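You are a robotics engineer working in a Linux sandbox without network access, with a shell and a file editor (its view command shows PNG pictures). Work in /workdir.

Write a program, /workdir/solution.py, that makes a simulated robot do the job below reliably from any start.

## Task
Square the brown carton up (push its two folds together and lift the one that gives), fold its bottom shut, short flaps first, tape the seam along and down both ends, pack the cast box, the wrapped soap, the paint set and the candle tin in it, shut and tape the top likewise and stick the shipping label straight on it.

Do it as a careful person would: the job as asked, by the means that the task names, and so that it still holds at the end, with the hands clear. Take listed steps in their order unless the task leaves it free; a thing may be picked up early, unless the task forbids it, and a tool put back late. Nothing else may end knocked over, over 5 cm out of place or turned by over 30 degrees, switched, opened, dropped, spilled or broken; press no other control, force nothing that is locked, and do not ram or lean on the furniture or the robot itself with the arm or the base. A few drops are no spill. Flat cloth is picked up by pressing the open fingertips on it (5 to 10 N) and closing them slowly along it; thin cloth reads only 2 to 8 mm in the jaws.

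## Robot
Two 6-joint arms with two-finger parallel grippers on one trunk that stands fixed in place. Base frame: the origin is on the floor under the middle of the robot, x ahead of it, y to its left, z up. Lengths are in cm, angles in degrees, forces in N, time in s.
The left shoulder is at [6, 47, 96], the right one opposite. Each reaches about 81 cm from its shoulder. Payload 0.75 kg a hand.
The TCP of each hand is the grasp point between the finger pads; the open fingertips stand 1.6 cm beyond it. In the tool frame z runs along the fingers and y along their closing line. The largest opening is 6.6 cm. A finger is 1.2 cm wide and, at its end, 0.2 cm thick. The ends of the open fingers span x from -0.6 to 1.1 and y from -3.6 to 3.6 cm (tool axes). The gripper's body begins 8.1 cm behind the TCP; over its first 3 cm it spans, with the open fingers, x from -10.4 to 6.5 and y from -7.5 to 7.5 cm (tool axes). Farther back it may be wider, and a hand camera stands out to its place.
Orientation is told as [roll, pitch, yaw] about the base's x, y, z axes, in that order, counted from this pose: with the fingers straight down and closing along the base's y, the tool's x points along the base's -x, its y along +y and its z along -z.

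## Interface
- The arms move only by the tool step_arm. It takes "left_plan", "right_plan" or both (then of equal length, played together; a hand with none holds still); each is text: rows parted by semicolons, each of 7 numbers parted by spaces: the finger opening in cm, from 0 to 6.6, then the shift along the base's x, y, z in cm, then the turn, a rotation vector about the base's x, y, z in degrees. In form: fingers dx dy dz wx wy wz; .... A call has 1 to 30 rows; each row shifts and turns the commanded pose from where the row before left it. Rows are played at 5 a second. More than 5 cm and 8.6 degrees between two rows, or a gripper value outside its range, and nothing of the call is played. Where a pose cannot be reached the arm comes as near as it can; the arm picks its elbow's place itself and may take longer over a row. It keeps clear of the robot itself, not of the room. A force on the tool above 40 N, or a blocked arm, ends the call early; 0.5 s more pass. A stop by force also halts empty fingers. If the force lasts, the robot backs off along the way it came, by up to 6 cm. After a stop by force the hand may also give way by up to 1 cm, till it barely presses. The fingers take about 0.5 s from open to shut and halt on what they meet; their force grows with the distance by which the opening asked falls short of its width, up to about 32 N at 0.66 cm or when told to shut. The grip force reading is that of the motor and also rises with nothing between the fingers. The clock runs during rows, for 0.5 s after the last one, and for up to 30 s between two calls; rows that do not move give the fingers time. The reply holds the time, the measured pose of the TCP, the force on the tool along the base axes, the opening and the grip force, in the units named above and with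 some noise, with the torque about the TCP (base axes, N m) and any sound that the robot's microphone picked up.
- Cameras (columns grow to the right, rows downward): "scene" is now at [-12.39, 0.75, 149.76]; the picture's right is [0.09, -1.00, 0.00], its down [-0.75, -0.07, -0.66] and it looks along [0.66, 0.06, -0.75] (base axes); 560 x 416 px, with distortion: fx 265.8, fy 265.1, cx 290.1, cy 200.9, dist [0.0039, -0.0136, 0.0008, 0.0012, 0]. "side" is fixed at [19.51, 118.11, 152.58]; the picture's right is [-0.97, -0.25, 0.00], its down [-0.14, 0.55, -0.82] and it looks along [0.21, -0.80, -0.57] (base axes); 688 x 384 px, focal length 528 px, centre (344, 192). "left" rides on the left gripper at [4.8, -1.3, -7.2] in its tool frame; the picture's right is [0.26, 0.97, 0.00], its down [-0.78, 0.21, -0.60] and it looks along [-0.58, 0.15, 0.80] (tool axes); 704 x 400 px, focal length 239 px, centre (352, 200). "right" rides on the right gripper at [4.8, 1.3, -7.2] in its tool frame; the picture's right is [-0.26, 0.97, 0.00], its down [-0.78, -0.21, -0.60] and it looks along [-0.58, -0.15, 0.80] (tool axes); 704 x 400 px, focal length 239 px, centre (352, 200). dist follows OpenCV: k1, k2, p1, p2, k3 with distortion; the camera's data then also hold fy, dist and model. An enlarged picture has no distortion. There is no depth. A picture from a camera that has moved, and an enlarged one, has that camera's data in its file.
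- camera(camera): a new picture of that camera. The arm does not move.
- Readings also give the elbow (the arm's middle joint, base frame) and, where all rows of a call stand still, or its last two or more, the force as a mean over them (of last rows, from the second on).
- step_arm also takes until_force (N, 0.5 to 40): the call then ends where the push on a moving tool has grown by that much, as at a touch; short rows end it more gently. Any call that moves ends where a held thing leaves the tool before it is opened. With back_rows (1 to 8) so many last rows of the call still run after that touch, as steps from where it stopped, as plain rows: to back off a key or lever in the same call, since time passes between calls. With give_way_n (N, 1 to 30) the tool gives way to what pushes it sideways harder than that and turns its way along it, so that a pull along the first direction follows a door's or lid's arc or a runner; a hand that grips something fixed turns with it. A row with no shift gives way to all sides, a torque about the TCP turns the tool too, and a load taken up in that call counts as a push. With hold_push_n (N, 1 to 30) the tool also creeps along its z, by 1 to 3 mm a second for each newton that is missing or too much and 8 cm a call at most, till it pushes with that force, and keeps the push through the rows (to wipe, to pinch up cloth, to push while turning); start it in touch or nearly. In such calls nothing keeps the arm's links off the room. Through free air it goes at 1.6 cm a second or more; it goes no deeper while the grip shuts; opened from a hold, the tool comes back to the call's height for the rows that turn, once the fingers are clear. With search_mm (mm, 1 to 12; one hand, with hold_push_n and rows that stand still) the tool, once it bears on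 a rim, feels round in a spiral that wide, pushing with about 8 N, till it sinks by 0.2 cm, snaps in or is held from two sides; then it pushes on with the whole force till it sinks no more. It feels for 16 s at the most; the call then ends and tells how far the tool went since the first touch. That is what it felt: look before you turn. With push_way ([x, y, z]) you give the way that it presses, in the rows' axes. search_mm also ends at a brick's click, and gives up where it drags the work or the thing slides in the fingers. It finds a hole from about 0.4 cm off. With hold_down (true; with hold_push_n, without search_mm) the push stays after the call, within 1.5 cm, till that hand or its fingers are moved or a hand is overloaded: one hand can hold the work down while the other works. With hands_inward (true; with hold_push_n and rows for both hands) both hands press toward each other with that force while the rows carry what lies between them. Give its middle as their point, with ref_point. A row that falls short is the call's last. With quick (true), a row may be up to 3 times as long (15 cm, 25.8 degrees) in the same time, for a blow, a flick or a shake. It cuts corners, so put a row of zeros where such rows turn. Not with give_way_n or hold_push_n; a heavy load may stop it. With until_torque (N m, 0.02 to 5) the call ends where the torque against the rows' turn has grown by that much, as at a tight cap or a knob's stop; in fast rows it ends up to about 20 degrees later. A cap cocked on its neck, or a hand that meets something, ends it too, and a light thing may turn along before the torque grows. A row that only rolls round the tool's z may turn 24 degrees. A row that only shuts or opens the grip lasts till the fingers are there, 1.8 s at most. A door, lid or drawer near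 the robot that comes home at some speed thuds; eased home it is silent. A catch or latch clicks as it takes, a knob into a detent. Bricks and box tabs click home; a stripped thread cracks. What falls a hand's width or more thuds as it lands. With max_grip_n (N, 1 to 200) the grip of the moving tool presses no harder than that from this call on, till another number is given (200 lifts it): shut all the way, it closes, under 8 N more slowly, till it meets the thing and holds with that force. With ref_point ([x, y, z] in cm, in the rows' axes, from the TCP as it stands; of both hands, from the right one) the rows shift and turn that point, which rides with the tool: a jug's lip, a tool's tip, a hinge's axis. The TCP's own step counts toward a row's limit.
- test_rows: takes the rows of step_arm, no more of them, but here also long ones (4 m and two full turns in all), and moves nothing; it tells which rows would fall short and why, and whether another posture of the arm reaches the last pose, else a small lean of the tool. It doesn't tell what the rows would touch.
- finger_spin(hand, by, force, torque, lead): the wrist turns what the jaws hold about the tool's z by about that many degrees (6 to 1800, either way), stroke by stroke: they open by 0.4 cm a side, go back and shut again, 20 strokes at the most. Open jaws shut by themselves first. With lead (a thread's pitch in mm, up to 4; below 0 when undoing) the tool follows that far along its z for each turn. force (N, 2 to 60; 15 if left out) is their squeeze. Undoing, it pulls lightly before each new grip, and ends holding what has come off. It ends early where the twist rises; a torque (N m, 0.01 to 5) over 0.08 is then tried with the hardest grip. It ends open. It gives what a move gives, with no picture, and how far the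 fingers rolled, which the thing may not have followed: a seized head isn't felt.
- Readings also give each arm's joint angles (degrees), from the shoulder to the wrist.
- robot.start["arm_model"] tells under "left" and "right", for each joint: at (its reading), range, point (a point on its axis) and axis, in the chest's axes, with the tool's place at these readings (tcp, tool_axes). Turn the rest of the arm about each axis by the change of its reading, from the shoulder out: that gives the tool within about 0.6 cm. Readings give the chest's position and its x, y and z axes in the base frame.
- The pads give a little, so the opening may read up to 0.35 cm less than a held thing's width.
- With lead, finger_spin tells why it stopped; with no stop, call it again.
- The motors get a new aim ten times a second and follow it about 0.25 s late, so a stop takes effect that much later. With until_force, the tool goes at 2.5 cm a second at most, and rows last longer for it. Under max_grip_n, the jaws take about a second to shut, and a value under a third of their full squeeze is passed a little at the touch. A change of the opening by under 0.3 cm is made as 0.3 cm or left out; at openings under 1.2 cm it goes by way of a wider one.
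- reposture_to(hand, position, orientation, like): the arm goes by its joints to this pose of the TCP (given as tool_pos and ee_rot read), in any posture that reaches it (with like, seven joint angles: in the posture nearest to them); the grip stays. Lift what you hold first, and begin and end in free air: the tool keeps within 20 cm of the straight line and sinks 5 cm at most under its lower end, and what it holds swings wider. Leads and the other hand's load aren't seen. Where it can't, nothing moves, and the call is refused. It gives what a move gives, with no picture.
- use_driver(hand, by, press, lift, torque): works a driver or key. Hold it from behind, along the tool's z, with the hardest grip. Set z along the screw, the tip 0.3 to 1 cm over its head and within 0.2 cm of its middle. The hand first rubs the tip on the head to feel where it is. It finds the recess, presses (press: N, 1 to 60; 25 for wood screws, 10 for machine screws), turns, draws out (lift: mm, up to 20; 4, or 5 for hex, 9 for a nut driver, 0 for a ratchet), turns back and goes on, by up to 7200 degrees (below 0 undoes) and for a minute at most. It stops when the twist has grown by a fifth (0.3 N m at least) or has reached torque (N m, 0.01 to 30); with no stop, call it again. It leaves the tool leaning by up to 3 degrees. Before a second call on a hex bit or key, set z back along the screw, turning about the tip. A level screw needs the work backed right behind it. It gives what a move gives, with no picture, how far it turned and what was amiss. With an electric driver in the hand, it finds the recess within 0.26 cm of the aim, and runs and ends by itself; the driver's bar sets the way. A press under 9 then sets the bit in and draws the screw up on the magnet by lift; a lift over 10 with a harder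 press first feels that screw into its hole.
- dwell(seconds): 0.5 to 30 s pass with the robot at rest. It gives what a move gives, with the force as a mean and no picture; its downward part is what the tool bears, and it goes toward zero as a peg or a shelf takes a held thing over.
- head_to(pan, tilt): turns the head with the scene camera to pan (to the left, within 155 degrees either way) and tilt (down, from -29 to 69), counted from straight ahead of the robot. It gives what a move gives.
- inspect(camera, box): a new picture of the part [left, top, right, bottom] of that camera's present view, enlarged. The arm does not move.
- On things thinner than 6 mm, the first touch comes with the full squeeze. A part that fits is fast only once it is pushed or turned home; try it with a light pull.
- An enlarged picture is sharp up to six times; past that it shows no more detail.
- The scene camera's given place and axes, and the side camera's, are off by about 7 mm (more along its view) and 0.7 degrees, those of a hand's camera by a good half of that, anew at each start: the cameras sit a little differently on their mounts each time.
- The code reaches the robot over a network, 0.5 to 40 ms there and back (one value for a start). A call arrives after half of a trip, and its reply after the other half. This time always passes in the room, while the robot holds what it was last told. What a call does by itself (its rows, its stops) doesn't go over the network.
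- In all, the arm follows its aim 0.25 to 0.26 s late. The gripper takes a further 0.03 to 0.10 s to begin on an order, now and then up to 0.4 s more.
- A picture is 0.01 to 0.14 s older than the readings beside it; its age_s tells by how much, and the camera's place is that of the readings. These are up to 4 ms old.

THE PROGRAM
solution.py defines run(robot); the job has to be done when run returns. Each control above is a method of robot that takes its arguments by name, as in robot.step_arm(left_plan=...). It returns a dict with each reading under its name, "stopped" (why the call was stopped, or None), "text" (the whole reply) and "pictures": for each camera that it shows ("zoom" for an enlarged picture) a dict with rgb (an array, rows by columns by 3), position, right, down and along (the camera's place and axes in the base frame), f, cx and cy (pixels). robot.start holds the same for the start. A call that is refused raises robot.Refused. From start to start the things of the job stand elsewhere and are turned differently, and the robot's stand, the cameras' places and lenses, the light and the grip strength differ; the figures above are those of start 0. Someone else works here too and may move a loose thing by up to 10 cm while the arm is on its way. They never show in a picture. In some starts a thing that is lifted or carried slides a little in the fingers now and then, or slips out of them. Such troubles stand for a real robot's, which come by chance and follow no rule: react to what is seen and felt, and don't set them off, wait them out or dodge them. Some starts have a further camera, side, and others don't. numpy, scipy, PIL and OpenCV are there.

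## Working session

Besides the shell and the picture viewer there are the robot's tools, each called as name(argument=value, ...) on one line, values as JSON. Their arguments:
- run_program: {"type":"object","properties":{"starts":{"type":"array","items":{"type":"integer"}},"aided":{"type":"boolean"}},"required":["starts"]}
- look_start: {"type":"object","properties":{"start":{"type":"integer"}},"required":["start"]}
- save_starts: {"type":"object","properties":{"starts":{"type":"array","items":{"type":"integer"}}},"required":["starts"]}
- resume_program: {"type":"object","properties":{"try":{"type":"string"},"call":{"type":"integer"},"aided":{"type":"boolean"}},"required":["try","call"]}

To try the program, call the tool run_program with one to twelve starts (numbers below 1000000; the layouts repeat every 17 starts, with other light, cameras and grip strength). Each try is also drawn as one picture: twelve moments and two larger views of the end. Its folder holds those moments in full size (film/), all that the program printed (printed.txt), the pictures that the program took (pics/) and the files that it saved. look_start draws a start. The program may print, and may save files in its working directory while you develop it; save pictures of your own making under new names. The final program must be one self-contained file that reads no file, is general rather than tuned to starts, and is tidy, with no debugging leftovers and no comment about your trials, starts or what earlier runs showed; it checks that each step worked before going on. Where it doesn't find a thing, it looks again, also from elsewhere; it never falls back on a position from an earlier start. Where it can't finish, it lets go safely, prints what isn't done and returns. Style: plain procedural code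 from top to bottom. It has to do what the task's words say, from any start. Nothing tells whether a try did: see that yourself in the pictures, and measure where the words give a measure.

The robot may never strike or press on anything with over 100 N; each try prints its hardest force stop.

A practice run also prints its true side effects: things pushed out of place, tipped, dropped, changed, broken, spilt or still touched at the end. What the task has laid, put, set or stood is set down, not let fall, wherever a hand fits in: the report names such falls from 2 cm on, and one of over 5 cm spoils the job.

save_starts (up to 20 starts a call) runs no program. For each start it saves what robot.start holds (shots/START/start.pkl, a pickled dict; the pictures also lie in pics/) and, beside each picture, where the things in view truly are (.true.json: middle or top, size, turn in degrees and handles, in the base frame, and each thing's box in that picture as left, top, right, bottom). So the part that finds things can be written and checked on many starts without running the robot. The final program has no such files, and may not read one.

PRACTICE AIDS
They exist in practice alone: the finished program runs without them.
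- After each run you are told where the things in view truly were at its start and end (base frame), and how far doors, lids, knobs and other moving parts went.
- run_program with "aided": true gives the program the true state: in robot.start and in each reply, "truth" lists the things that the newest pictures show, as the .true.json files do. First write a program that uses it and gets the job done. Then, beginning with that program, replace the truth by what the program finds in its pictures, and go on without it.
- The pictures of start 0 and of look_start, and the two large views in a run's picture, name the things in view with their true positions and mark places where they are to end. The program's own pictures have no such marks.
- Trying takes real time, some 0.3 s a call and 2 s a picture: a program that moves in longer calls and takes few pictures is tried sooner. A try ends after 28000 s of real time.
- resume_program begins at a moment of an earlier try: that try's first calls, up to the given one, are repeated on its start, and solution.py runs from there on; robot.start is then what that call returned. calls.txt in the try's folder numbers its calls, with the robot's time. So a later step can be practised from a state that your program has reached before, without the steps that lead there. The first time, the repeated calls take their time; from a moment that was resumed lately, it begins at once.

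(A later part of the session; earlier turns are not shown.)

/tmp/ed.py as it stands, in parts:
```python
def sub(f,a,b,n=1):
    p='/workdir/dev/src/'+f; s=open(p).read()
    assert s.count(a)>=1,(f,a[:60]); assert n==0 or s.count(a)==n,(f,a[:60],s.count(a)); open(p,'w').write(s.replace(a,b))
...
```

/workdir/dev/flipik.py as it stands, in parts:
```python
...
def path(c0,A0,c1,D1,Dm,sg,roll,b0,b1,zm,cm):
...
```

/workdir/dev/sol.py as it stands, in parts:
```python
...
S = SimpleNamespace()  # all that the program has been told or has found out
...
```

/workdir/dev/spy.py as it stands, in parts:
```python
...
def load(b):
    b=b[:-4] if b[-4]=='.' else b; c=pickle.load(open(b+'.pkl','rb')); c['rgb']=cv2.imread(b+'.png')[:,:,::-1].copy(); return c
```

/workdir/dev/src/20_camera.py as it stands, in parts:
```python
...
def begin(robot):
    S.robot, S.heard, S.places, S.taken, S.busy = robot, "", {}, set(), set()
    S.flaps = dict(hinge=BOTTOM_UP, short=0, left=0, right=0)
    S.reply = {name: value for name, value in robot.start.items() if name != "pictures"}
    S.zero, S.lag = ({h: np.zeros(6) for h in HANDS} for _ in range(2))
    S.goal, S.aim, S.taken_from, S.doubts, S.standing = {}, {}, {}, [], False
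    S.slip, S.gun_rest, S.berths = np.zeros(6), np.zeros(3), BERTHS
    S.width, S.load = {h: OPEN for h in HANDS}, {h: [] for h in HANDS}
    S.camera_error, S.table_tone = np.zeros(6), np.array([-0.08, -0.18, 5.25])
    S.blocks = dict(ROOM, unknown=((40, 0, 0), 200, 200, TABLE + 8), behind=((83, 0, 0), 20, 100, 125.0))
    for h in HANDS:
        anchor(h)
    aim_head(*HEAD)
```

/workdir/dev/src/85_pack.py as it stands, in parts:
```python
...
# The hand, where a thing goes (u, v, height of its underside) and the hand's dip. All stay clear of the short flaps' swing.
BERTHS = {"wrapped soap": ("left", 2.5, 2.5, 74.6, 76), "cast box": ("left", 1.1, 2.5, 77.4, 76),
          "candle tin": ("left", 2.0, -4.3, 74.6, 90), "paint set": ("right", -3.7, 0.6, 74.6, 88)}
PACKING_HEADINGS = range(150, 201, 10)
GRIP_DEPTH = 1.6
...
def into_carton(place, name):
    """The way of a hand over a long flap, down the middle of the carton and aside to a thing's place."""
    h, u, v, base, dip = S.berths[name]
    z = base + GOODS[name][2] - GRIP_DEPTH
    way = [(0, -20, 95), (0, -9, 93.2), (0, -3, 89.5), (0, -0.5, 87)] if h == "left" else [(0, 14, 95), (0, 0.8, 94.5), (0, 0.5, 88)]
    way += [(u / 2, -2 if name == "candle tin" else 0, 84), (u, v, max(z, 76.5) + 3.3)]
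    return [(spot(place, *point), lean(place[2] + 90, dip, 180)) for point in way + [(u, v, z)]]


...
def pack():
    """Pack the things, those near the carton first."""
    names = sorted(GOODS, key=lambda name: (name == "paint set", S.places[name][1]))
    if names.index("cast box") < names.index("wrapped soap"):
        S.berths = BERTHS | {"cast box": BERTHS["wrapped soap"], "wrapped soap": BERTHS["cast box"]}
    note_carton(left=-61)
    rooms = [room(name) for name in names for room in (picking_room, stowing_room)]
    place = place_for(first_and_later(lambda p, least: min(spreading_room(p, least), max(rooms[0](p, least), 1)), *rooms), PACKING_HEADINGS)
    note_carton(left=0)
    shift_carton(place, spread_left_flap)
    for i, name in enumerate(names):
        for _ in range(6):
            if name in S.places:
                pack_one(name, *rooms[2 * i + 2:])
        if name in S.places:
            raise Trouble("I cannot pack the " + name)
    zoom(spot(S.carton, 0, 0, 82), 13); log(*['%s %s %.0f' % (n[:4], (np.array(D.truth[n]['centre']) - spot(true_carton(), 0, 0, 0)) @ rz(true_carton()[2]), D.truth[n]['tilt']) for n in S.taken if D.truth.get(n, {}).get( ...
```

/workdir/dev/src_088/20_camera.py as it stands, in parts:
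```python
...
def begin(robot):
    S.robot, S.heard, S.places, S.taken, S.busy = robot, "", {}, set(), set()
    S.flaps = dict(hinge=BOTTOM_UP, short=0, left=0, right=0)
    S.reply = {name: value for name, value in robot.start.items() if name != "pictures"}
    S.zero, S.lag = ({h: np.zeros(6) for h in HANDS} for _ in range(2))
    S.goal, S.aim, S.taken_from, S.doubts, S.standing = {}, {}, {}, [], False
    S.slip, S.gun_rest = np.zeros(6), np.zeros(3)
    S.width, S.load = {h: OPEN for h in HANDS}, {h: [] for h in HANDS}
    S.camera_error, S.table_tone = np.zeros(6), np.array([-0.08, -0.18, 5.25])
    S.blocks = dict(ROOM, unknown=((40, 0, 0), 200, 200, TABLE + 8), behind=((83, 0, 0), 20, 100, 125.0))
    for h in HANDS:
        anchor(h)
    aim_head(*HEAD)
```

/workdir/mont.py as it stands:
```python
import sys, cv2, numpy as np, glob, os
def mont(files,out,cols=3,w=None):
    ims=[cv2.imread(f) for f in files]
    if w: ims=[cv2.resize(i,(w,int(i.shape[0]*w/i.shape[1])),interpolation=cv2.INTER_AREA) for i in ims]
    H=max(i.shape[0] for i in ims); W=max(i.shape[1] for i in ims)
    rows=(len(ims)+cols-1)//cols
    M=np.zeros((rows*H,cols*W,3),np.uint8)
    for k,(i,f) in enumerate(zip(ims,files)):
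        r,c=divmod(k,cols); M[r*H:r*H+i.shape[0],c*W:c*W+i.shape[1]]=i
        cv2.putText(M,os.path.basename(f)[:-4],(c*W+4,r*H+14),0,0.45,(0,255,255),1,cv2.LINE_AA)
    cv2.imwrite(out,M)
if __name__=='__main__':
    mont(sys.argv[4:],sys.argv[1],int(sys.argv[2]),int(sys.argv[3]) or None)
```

```bash
cd /workdir; python3 mont.py v/a.png 4 450 $(ls runs/088_start2{59,61,62,63,64,66,68,69}/my/*pack-drive*.png); ./lgs 088_start262 6 6 | cut -c1-170; python3 - <<'EOF'
import pickle,glob,numpy as np,sys
sys.path.insert(0,'dev')
for f in sorted(glob.glob('runs/088_start262/my/2[0-6]*.pkl')):
    c=pickle.load(open(f,'rb')); T=c['truth']
    print(f[-30:-4],*['%s %s %s'%(n[:4],T[n]['centre'],T[n]['tilt']) for n in ('cast box','wrapped soap','candle tin','paint set') if T[n]['n']==c['n']])
EOF
```

```text
175 == 6 packing t=398 wall=738
175 chose [ 37.5 -5.7 225.99] room 1.3
178 carton [ 37.56 -5.64 225.8 ] [0.17 0.25 0.8 ] 0.98 | (42.8,-11.3,79.0) -135 90
180 pinched r e(-0.3,0.0,-0.5) F(1,1,5) w0.3 | (42.6,-11.1,79.0) -135 90
181 shifted r e(-0.3,0.0,-0.5) F(2,0,5) w0.3 | (42.6,-11.1,79.0) -135 90
185 spread l e(-0.1,0.3,0.9) F(-4,7,7) w0.0 ktf=-119 | (41.9,-10.4,79.0) -134 90
190 carton [ 36.7 -5.28 227.24] [0.1 0.11 1.24] 1.00 0 -61 0 | (42.1,-10.7,79.0) -134 90
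191 chose [ 36.7 -5.28 227.24] room 1.3
193 again cast box [25.69 20. 67.09] err [-0.21 -0. 0.09] 0.94
196 holds l e(0.4,-0.1,0.0) F(-2,4,3) w5.4 ktf=-60 | (42.1,-10.7,79.0) -134 90
197 chose [ 36.7 -5.28 227.24] room 1.3
200 carton [ 36.82 -5.28 226.24] [0.22 0.11 0.24] 0.92 ktf=-60 | (42.1,-10.7,79.0) -134 90
202 set l e(-0.2,-0.0,0.4) F(0,1,13) w5.4 | (42.1,-10.7,79.0) -134 90
207 carton [ 36.76 -5.34 227.24] [0.16 0.05 1.24] 0.99 0 -61 0 | (42.1,-10.7,79.0) -134 90
207 carton [ 36.76 -5.34 227.24] [0.16 0.05 1.24] 0.99 0 -61 0 | (42.1,-10.7,79.0) -134 90
207 carton [ 36.96 -5.34 226.36] [0.36 0.05 0.36] 0.88 0 -30 0 | (42.1,-10.7,79.0) -134 90
207 carton [ 36.96 -5.34 226.36] [0.36 0.05 0.36] 0.87 0 0 0 | (42.1,-10.7,79.0) -134 90
208 chose [ 36.76 -5.34 227.24] room 1.3
210 again wrapped soap [ 37.39 22.04 -89.14] err [-0.21 0.14 0.86] 0.99
213 holds l e(0.4,-0.4,0.1) F(-6,4,4) w5.2 ktf=-60 | (42.1,-10.7,79.0) -134 90
214 chose [ 36.76 -5.34 227.24] room 1.3
217 carton [ 36.82 -5.34 226.43] [0.22 0.05 0.43] 0.91 ktf=-60 | (42.1,-10.7,79.0) -134 90
219 set l e(0.3,-0.0,0.2) F(4,-6,16) w5.2 | (42.1,-10.7,79.0) -134 90
224 carton [ 36.76 -5.34 227.24] [0.16 0.05 1.24] 0.99 0 -61 0 | (42.1,-10.7,79.0) -134 90
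224 carton [ 36.76 -5.34 227.24] [0.16 0.05 1.24] 0.99 0 -61 0 | (42.1,-10.7,79.0) -134 90
224 carton [ 36.96 -5.28 225.99] [ 0.36 0.11 -0.01] 0.88 0 -30 0 | (42.1,-10.7,79.0) -134 90
224 carton [ 36.96 -5.4 226.55] [ 0.36 -0.01 0.55] 0.87 0 0 0 | (42.1,-10.7,79.0) -134 90
225 chose [ 36.76 -5.34 227.24] room 1.3
227 again candle tin [27.89 34.5 0. ] err [-0.21 0.1 0. ] 0.78
230 holds l e(-0.2,0.0,0.1) F(2,1,10) w5.3 ktf=-60 | (42.1,-10.7,79.0) -134 90
231 chose [ 33. -3. 190.] room 2.0
234 carton [ 36.7 -5.34 226.61] [0.1 0.05 0.61] 0.98 ktf=-60 | (42.1,-10.7,79.0) -134 90
236 pinched r e(-0.3,-0.1,-0.4) F(1,1,5) w0.3 | (42.0,-10.7,79.0) -134 90
237 shifted r e(-0.4,-0.3,-0.4) F(6,6,-3) w0.3 | (34.0,-10.9,79.0) -169 90
241 carton [ 32.86 -3.2 191.63] [0.32 0.19 0.63] 0.97 0 -61 0 | (34.0,-10.9,79.0) -169 90
242 chose [ 32.86 -3.2 191.63] room 1.8
244 carton [ 32.92 -3.2 191.63] [0.38 0.19 0.63] 0.97 ktf=-60 | (34.0,-10.9,79.0) -169 90
246 set l e(-0.2,0.1,1.0) F(-1,3,18) w5.3 ktf=-60 | (34.0,-10.9,79.0) -169 90
250 carton [ 32.68 -2.82 191.88] [0.04 0.17 0.88] 0.97 0 -61 0 | (34.1,-10.5,79.0) -169 90
250 carton [ 32.68 -2.82 191.88] [0.04 0.17 0.88] 0.97 0 -61 0 | (34.1,-10.5,79.0) -169 90
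250 carton [ 33.02 -2.78 192.19] [0.38 0.21 1.19] 0.83 0 -30 0 | (34.1,-10.5,79.0) -169 90
250 carton [ 32.92 -2.9 191.19] [0.28 0.09 0.19] 0.83 0 0 0 | (34.1,-10.5,79.0) -169 90
251 chose [ 32.68 -2.82 191.88] room 2.0
253 again paint set [ 29.47 -36.49 -63.79] err [0.47 0.11 1.21] 0.82
256 holds r e(-0.2,-0.2,0.1) F(1,0,5) w3.4 | (34.1,-10.5,79.0) -169 90
259 carton [ 32.86 -2.76 192.25] [0.22 0.23 1.25] 0.96 ktf=-60 | (34.1,-10.5,79.0) -169 90
261 set r e(-0.2,-0.3,0.5) F(-1,-0,9) w3.4 ktf=-60 ltf=-3 | (33.9,-10.6,79.0) -169 90
265 carton [ 33. -2.82 191.44] [0.46 0.27 0.44] 0.97 0 -61 0 | (34.0,-10.6,79.0) -169 90
265 carton [ 33. -2.82 191.44] [0.46 0.27 0.44] 0.97 0 -61 0 | (34.0,-10.6,79.0) -169 90
265 carton [ 33.02 -2.88 190.88] [ 0.48 0.21 -0.12] 0.83 0 -30 0 | (34.0,-10.6,79.0) -169 90
265 carton [ 32.98 -2.96 190.44] [ 0.44 0.13 -0.56] 0.84 0 0 0 | (34.0,-10.6,79.0) -169 90
267 pain [-3.49 0.69 76.3 ] 1 cast [ 5.12 3.09 76.2 ] 0 wrap [-0.29 3.02 77. ] 90 cand [ 2.12 -3.97 77.5 ] 48
267 == 7 shutting and taping the top t=612 wall=1002
art262/my/200_z_named-view cast [22.2, 8.6, 95.2] 3 wrap [37.6, 21.9, 75.3] 0 cand [28.1, 34.4, 75.8] 0 pain [29.0, -36.6, 75.6] 0
art262/my/207_z_named-view cast [36.5, -8.9, 76.2] 7 wrap [37.6, 21.9, 75.3] 0 cand [28.1, 34.4, 75.8] 0 pain [29.0, -36.6, 75.6] 0
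art262/my/208_z_named-view cast [36.5, -8.9, 76.2] 7 wrap [37.6, 21.9, 75.3] 0 cand [28.1, 34.4, 75.8] 0 pain [29.0, -36.6, 75.6] 0
art262/my/210_z_named-view cast [36.5, -8.9, 76.2] 7 wrap [37.6, 21.9, 75.3] 0 cand [28.1, 34.4, 75.8] 0 pain [29.0, -36.6, 75.6] 0
art262/my/217_z_named-view cast [36.5, -8.9, 76.2] 7 wrap [21.9, 8.9, 95.8] 2 cand [28.1, 34.4, 75.8] 0 pain [29.0, -36.6, 75.6] 0
art262/my/224_z_named-view cast [36.5, -8.9, 76.1] 5 wrap [37.7, -7.7, 78.8] 5 cand [28.1, 34.4, 75.8] 0 pain [29.0, -36.6, 75.6] 0
art262/my/225_z_named-view cast [36.5, -8.9, 76.1] 5 wrap [37.7, -7.7, 78.8] 5 cand [28.1, 34.4, 75.8] 0 pain [29.0, -36.6, 75.6] 0
art262/my/227_z_named-view cast [36.5, -8.9, 76.1] 5 wrap [37.7, -7.7, 78.8] 5 cand [28.1, 34.4, 75.8] 0 pain [29.0, -36.6, 75.6] 0
art262/my/234_z_named-view cast [36.5, -8.9, 76.1] 5 wrap [37.7, -7.7, 78.8] 5 cand [27.5, 56.0, 103.6] 1 pain [29.0, -36.6, 75.6] 0
art262/my/241_z_named-view cast [30.6, -6.2, 76.1] 5 wrap [32.2, -5.9, 78.8] 5 cand [27.3, 55.8, 103.5] 1 pain [29.0, -36.6, 75.6] 0
art262/my/242_z_named-view cast [30.6, -6.2, 76.1] 5 wrap [32.2, -5.9, 78.8] 5 cand [27.3, 55.8, 103.5] 1 pain [29.0, -36.6, 75.6] 0
art262/my/244_z_named-view cast [30.6, -6.2, 76.1] 5 wrap [32.2, -5.9, 78.8] 5 cand [28.7, 16.3, 94.3] 2 pain [29.0, -36.6, 75.6] 0
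art262/my/250_z_named-view cast [30.9, -6.2, 76.1] 5 wrap [32.8, -6.3, 78.8] 5 cand [29.7, 0.4, 77.5] 49 pain [29.0, -36.6, 75.6] 0
art262/my/251_z_named-view cast [30.9, -6.2, 76.1] 5 wrap [32.8, -6.3, 78.8] 5 cand [29.7, 0.4, 77.5] 49 pain [29.0, -36.6, 75.6] 0
art262/my/253_z_named-view cast [30.9, -6.2, 76.1] 5 wrap [32.8, -6.3, 78.8] 5 cand [29.7, 0.4, 77.5] 49 pain [29.0, -36.6, 75.6] 0
art262/my/259_z_named-view cast [30.9, -6.2, 76.1] 5 wrap [32.8, -6.3, 78.8] 5 cand [29.7, 0.4, 77.5] 49 pain [35.3, -16.7, 94.3] 0
art262/my/265_z_named-view cast [28.1, -7.1, 76.2] 0 wrap [33.4, -6.0, 77.0] 90 cand [29.7, 0.4, 77.5] 48 pain [36.1, -3.1, 76.3] 1
art262/my/266_z_named-view cast [28.1, -7.1, 76.2] 0 wrap [33.4, -6.0, 77.0] 90 cand [29.7, 0.4, 77.5] 48 pain [36.1, -3.1, 76.3] 1
art262/my/267_z_pack-drive cast [28.1, -7.1, 76.2] 0 wrap [33.4, -6.0, 77.0] 90 cand [29.7, 0.4, 77.5] 48 pain [36.1, -3.1, 76.3] 1
```

View /workdir/v/a.png

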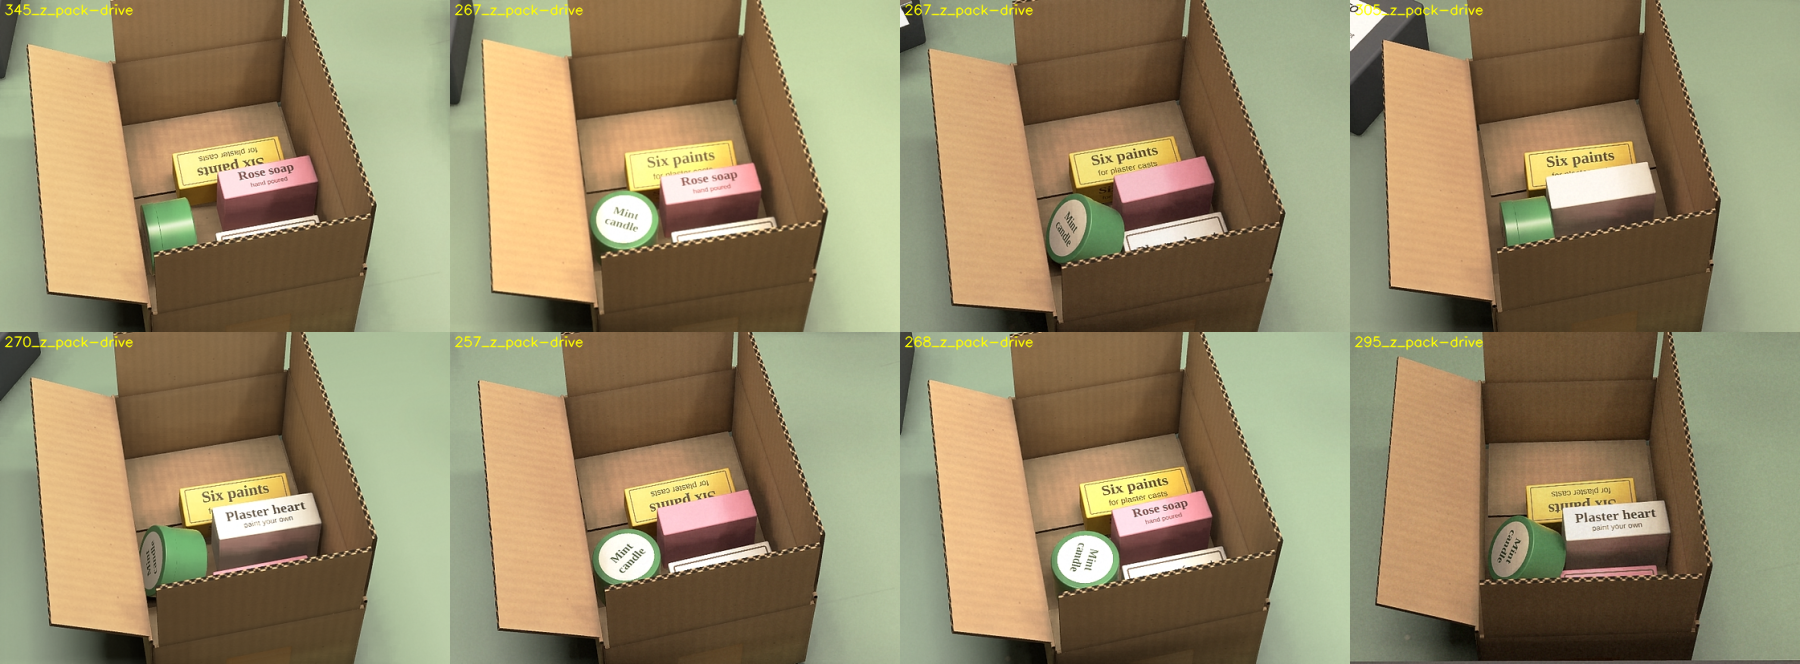

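```bash
cd /workdir; cat > dev/e1.py <<'EOF'
from ed import *
sub('85_pack.py','''BERTHS = {"wrapped soap": ("left", 2.5, 2.5, 74.6, 76), "cast box": ("left", 1.1, 2.5, 77.4, 76),
          "candle tin": ("left", 2.0, -4.3, 74.6, 90), "paint set": ("right", -3.7, 0.6, 74.6, 88)}
''','''BERTHS = {"wrapped soap": ("left", 3.4, 3.1, 74.6, 76), "cast box": ("left", -3.3, 2.3, 74.6, 74),
          "candle tin": ("left", 2.8, -4.6, 74.6, 90), "paint set": ("right", -2.0, 0.9, 77.7, 88)}
''')
sub('85_pack.py','''    if names.index("cast box") < names.index("wrapped soap"):
        S.berths = BERTHS | {"cast box": BERTHS["wrapped soap"], "wrapped soap": BERTHS["cast box"]}
''','')
sub('85_pack.py','''"""Pack the things, those near the carton first."""''','''"""Pack the things, those near the carton first; the paint set goes on top of the cast box."""''')
sub('85_pack.py','max(z, 76.5) + 3.3)]','max(z, 76.8) + 3.6)]')
import re
p='/workdir/dev/src/85_pack.py'; s=open(p).read(); open(p,'w').write(s.replace('S.berths','BERTHS'))
sub('20_camera.py','S.slip, S.gun_rest, S.berths = np.zeros(6), np.zeros(3), BERTHS','S.slip, S.gun_rest = np.zeros(6), np.zeros(3)')
EOF
cd dev && python3 e1.py; cd ..; ./build final; cat /tmp/p2.py; sed -n '80,93p;250,258p' runs/088_start259/log.txt | cut -c1-200; sed -n '66,76p' runs/088_start263/log.txt | cut -c1-200
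```

```text
final 2024 lines
import sys; sys.path.insert(0,'/workdir/dev')
from world import *
OUT=[]
def shift(place,meanwhile=None):
    note_carton(place); OUT.append('>%s%.1f'%(str(place.round(0).astype(int)).replace(' ',',').replace(',,',','),ROOMS[-1]))
    if meanwhile: note_carton(left=-61)
def pick(name):
    h=S.berths[name][0]; hold,room=best_hold(holds_on(name,S.places[name]),S.carton); length,width,height=GOODS[name]
    S.load[h]=[(placed(cuboid(length, width, TABLE, TABLE + height), S.places[name]) - hold[0]) @ hold[1]]
    OUT.append('%s(%.1f t%.0f'%(name[:3],room,np.degrees(np.arcsin(hold[1][2,1])))); forget(name); return True
def stow_(name):
    OUT.append('%.1f)'%stowing_room(name)(S.carton,-9)); S.load={h:[] for h in HANDS}; return True
sol.clear_of_trunk=lambda h,p: hand_points(p,6)[16:,0].min()>18.2
sol.shift_carton=shift; sol.pick_up=pick; sol.stow=stow_
for s in map(int,sys.argv[1:]):
    setup(s); t0=time.time(); S.flaps=dict(hinge=BOTTOM_UP,short=0,left=0,right=0); OUT.clear()
    note_carton(np.array([36+6*(s==0),-5,100.])); cl=place_for(closing_room,range(145,176,5)); r4=ROOMS[-1]
    note_carton(cl,short=95,left=90,right=90); S.flaps['hinge']=UPRIGHT; m,e,d=plan_turning(); rf=ROOMS[-2:]
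    note_carton(upright_place(e),short=0,left=0,right=0); pack()
    fin=place_for(finishing_room,range(145,176,5))
    print(s,'close',cl,'%.1f'%r4,'flip %.1f %.1f'%tuple(rf),*OUT,'fin',fin,'%.1f'%ROOMS[-1],'t%.0f'%(time.time()-t0),flush=True)
145   ! stroke<along_seam  ['heard: rip, rip']
145 (-4,np.float64(-0.7348756649167398),9) true (-3.6,-0.1,1.1) -est (0.4,0.4,-0.1) dR (-2,-3,-0) T-0.04 C (0.3,-0.0,-0.2) rr
148   carton [ 34.3   -4.52 158.77] [-0.24  0.04 -0.23] 0.95 fbf=91 kbf=90 lbf=98 rbf=99 lw=90 rw=90 | (31.8,-11.7,86.4) -21 90
149 saw0.73 true (-3.5,-0.1,1.1) -est (0.4,-0.1,-0.1) dR (-2,-3,-0) slip (-2,-4,1) (1.0,-0.1,0.1)
150   ! stroke<along_seam  ['heard: rip, rip']
150 (3.5,np.float64(-0.6158684518528019),9) true (3.7,-0.6,1.1) -est (0.3,-0.2,-0.2) dR (-1,-3,-0) T-0.04 C (0.2,-0.0,0.2) rr
151 saw0.77 true (3.7,-0.6,1.1) -est (0.1,-0.0,-0.2) dR (-1,-3,-0) slip (-1,-3,0) (1.0,0.0,0.1)
152   ! stroke<along_seam  ['heard: rip']
152 (10.9,np.float64(-0.593826222689043),9) true (11.0,-0.5,1.2) -est (-0.0,-0.0,-0.1) dR (-1,-3,0) T-0.26 C (0.2,-0.0,0.2) r
154 pinned l e(-0.4,-0.5,1.6) F(3,-2,17) fbf=91 kbf=90 lbf=98 rbf=98 lw=90 rw=90 | (31.7,-11.9,86.4) -21 90
156 (13.9,1.5,75) true (14.4,-1.0,2.1) -est (-0.1,-0.2,-0.8) dR (-1,-3,-2) T-0.53 C (0.1,-0.2,0.2) 
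157 saw0.69 true (14.4,-1.0,2.1) -est (-0.1,-0.0,0.1) dR (-1,-3,-2) slip (-0,-4,-2) (1.4,0.1,-0.2)
158 near true (13.7,-0.5,-0.8) -est (-0.1,0.1,0.1) dR (-0,-4,-2) T-0.53 C (0.1,-0.2,0.2) 
159   ! stroke<end_strip  ['heard: snap, rip']
400   ! stroke<along_seam  ['heard: rip, rip']
400 (-4,np.float64(-1.010423235167562),9) true (-2.5,0.3,1.2) -est (1.1,1.0,0.2) dR (-8,-7,1) T-0.14 C (0.5,-0.1,-0.2) rr
403   carton [ 38.    -6.08 162.54] [-0.44  0.1  -0.46] 0.96 kbf=90 ftf=90 ktf=90 ltf=97 rtf=91 lw=89 rw=89 | (36.2,-13.5,79.0) 163 90
404 saw0.76 true (-2.2,0.3,1.2) -est (0.4,0.0,0.0) dR (-7,-7,-0) slip (-6,-7,1) (0.8,-0.0,0.3)
405 (3.5,np.float64(-0.7340610866014117),9) true (4.4,0.2,1.2) -est (0.5,0.7,0.0) dR (-6,-9,-0) T-0.19 C (0.4,-0.1,0.5) 
406 saw0.76 true (4.4,0.2,1.2) -est (-0.6,-0.1,-0.7) dR (-6,-9,-0) slip (-6,-9,-1) (0.2,0.1,0.2)
407   ! stroke<along_seam  ['heard: snap']
407 (10.9,np.float64(-0.047663853733806105),9) true (10.7,0.0,1.2) -est (-0.5,0.9,-0.7) dR (-5,-12,-0) T-0.07 C (0.4,-0.1,0.5) s
409 pinned l e(-0.3,-0.6,1.6) F(0,0,14) kbf=90 lbf=90 ftf=90 ktf=90 ltf=97 rtf=90 lw=89 | (36.2,-13.5,79.0) 163 90
129 saw0.76 true (-3.8,-0.6,1.2) -est (-0.2,-0.2,-0.2) dR (-6,-9,0) slip (-6,-8,1) (0.8,0.1,0.8)
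130   ! stroke<along_seam  ['heard: rip, rip']
130 (3.5,np.float64(-0.5787392571499594),9) true (3.1,-1.0,1.1) -est (-0.3,-0.3,-0.2) dR (-6,-9,0) T0.02 C (0.3,-0.0,-0.7) rr
131 saw0.75 true (3.2,-1.0,1.1) -est (-0.4,-0.2,-0.2) dR (-7,-9,-0) slip (-6,-8,1) (0.9,0.2,0.7)
132   ! stroke<along_seam  ['heard: rip']
132 (10.9,np.float64(-0.5789668166558897),9) true (10.6,-0.8,1.2) -est (-0.3,-0.4,-0.1) dR (-5,-9,-0) T-0.12 C (0.3,-0.0,-0.7) r
134 pinned l e(-0.2,-0.6,1.7) F(4,-4,16) fbf=90 kbf=90 lbf=99 rbf=96 lw=87 rw=87 | (33.3,-12.5,86.4) -22 90
136 (13.9,1.5,75) true (14.4,-1.1,1.2) -est (0.2,-0.6,-2.2) dR (-3,-8,-4) T-0.46 C (0.2,-0.1,-0.7) 
137 saw0.70 true (14.4,-1.1,1.2) -est (-1.0,-0.5,-0.6) dR (-3,-8,-4) slip (-2,-9,-4) (0.4,0.0,0.7)
138 near true (12.9,-0.9,-1.7) -est (-1.1,-0.3,-0.5) dR (-4,-9,-4) T-0.43 C (0.2,-0.1,-0.7) 
139   ! stroke<end_strip  ['heard: snap, rip, rip']
```

```bash
cd /workdir; sed -i 's/S.berths/BERTHS/; s/best_hold(holds_on(name,S.places\[name\]),S.carton)/best_hold(holds_on(name,S.places[name]),carton_block(S.carton))/' /tmp/p2.py; sed -i 's/^    setup(s); t0/    setup(s); [note(n,np.array(p,float)) for n,p in {10:{"wrapped soap":(51,28,45)},15:{"cast box":(30,32,-88),"wrapped soap":(45,32,151)}}.get(s,{}).items()]; t0/' /tmp/p2.py; (python3 /tmp/p2.py 0 2 3 10 > /tmp/a.txt &  python3 /tmp/p2.py 15 16 12 1 > /tmp/b.txt; wait); cat /tmp/a.txt /tmp/b.txt
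```

```text
0 close [ 41.  -9. 160.] -0.3 flip 2.0 2.0 >[,44,-6,221]0.9 wra(1.4 t-12 >[,41,-3,200]1.3 1.9) cas(2.0 t0 1.6) can(2.0 t0 >[,41,,2,190]1.3 2.0) >[,41,-6,190]2.0 pai(2.0 t0 2.5) fin [ 41.  -6. 155.] 1.4 t21
2 close [ 36.  -6. 160.] 2.0 flip 2.0 2.0 >[,38,-6,231]1.3 cas(2.0 t0 2.9) wra(2.0 t0 >[,33,-3,190]2.0 3.2) can(2.0 t0 2.6) pai(0.9 t-18 4.6) fin [ 39.   -7.5 160. ] 2.0 t6
3 close [ 33.  -10.5 170. ] 2.0 flip 2.0 2.0 >[,34,-14,200]1.3 wra(1.0 t0 >[,32,-9,180]1.3 1.8) cas(2.0 t0 >[,32,-8,180]1.3 1.6) can(2.0 t0 >[,33,-3,150]1.2 1.9) pai(1.1 t18 4.5) fin [ 39.  -9. 160.] 2.0 t29
10 close [ 36.  -6. 160.] 2.0 flip 2.0 2.0 >[,32,-4,180]1.8 cas(1.8 t0 3.7) wra(2.0 t0 3.1) can(2.0 t0 1.9) pai(0.8 t24 6.5) fin [ 33.  -16.5 160. ] 0.9 t7
15 close [ 36.  -6. 160.] 2.0 flip 2.0 2.0 >[,38,-6,231]1.3 can(2.0 t0 >[,32,-3,180]2.0 3.2) wra(2.0 t0 3.1) cas(2.0 t0 4.5) pai(1.4 t12 5.3) fin [ 39.  -10.5 165. ] 2.0 t4
16 close [ 36.  -6. 160.] 2.0 flip 2.0 2.0 >[,38,-6,231]1.3 cas(1.8 t0 2.9) wra(-0.3 t-12 >[,33,-3,190]2.0 3.2) can(2.0 t0 2.6) pai(2.0 t0 4.6) fin [ 39.   -7.5 160. ] 2.0 t6
12 close [ 36.  -6. 160.] 2.0 flip 2.0 2.0 >[,38,-6,231]1.3 can(1.8 t0 >[,38,-2,200]1.3 1.6) >[,33,-6,180]1.9 wra(1.8 t0 3.6) cas(2.0 t0 2.2) pai(2.0 t0 6.9) fin [ 39.  -9. 165.] 2.0 t12
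1 close [ 37.5  -7.5 155. ] 2.0 flip 2.0 2.0 >[,38,-6,231]1.0 cas(0.9 t0 2.9) wra(1.6 t0 >[,33,-3,190]2.0 3.2) can(2.0 t0 2.6) pai(1.8 t0 4.6) fin [ 39. -12. 165.] 2.0 t12
```

```bash
cd /workdir && ./build && wc -l dev/src/*.py
```

```text
  349 dev/src/10_base.py
   56 dev/src/20_camera.py
   84 dev/src/30_cal.py
  336 dev/src/40_see.py
   55 dev/src/50_plan.py
  257 dev/src/60_square.py
  238 dev/src/70_flaps.py
  277 dev/src/80_tape.py
  274 dev/src/85_pack.py
  103 dev/src/90_label.py
   49 dev/src/99.py
 2078 total
```

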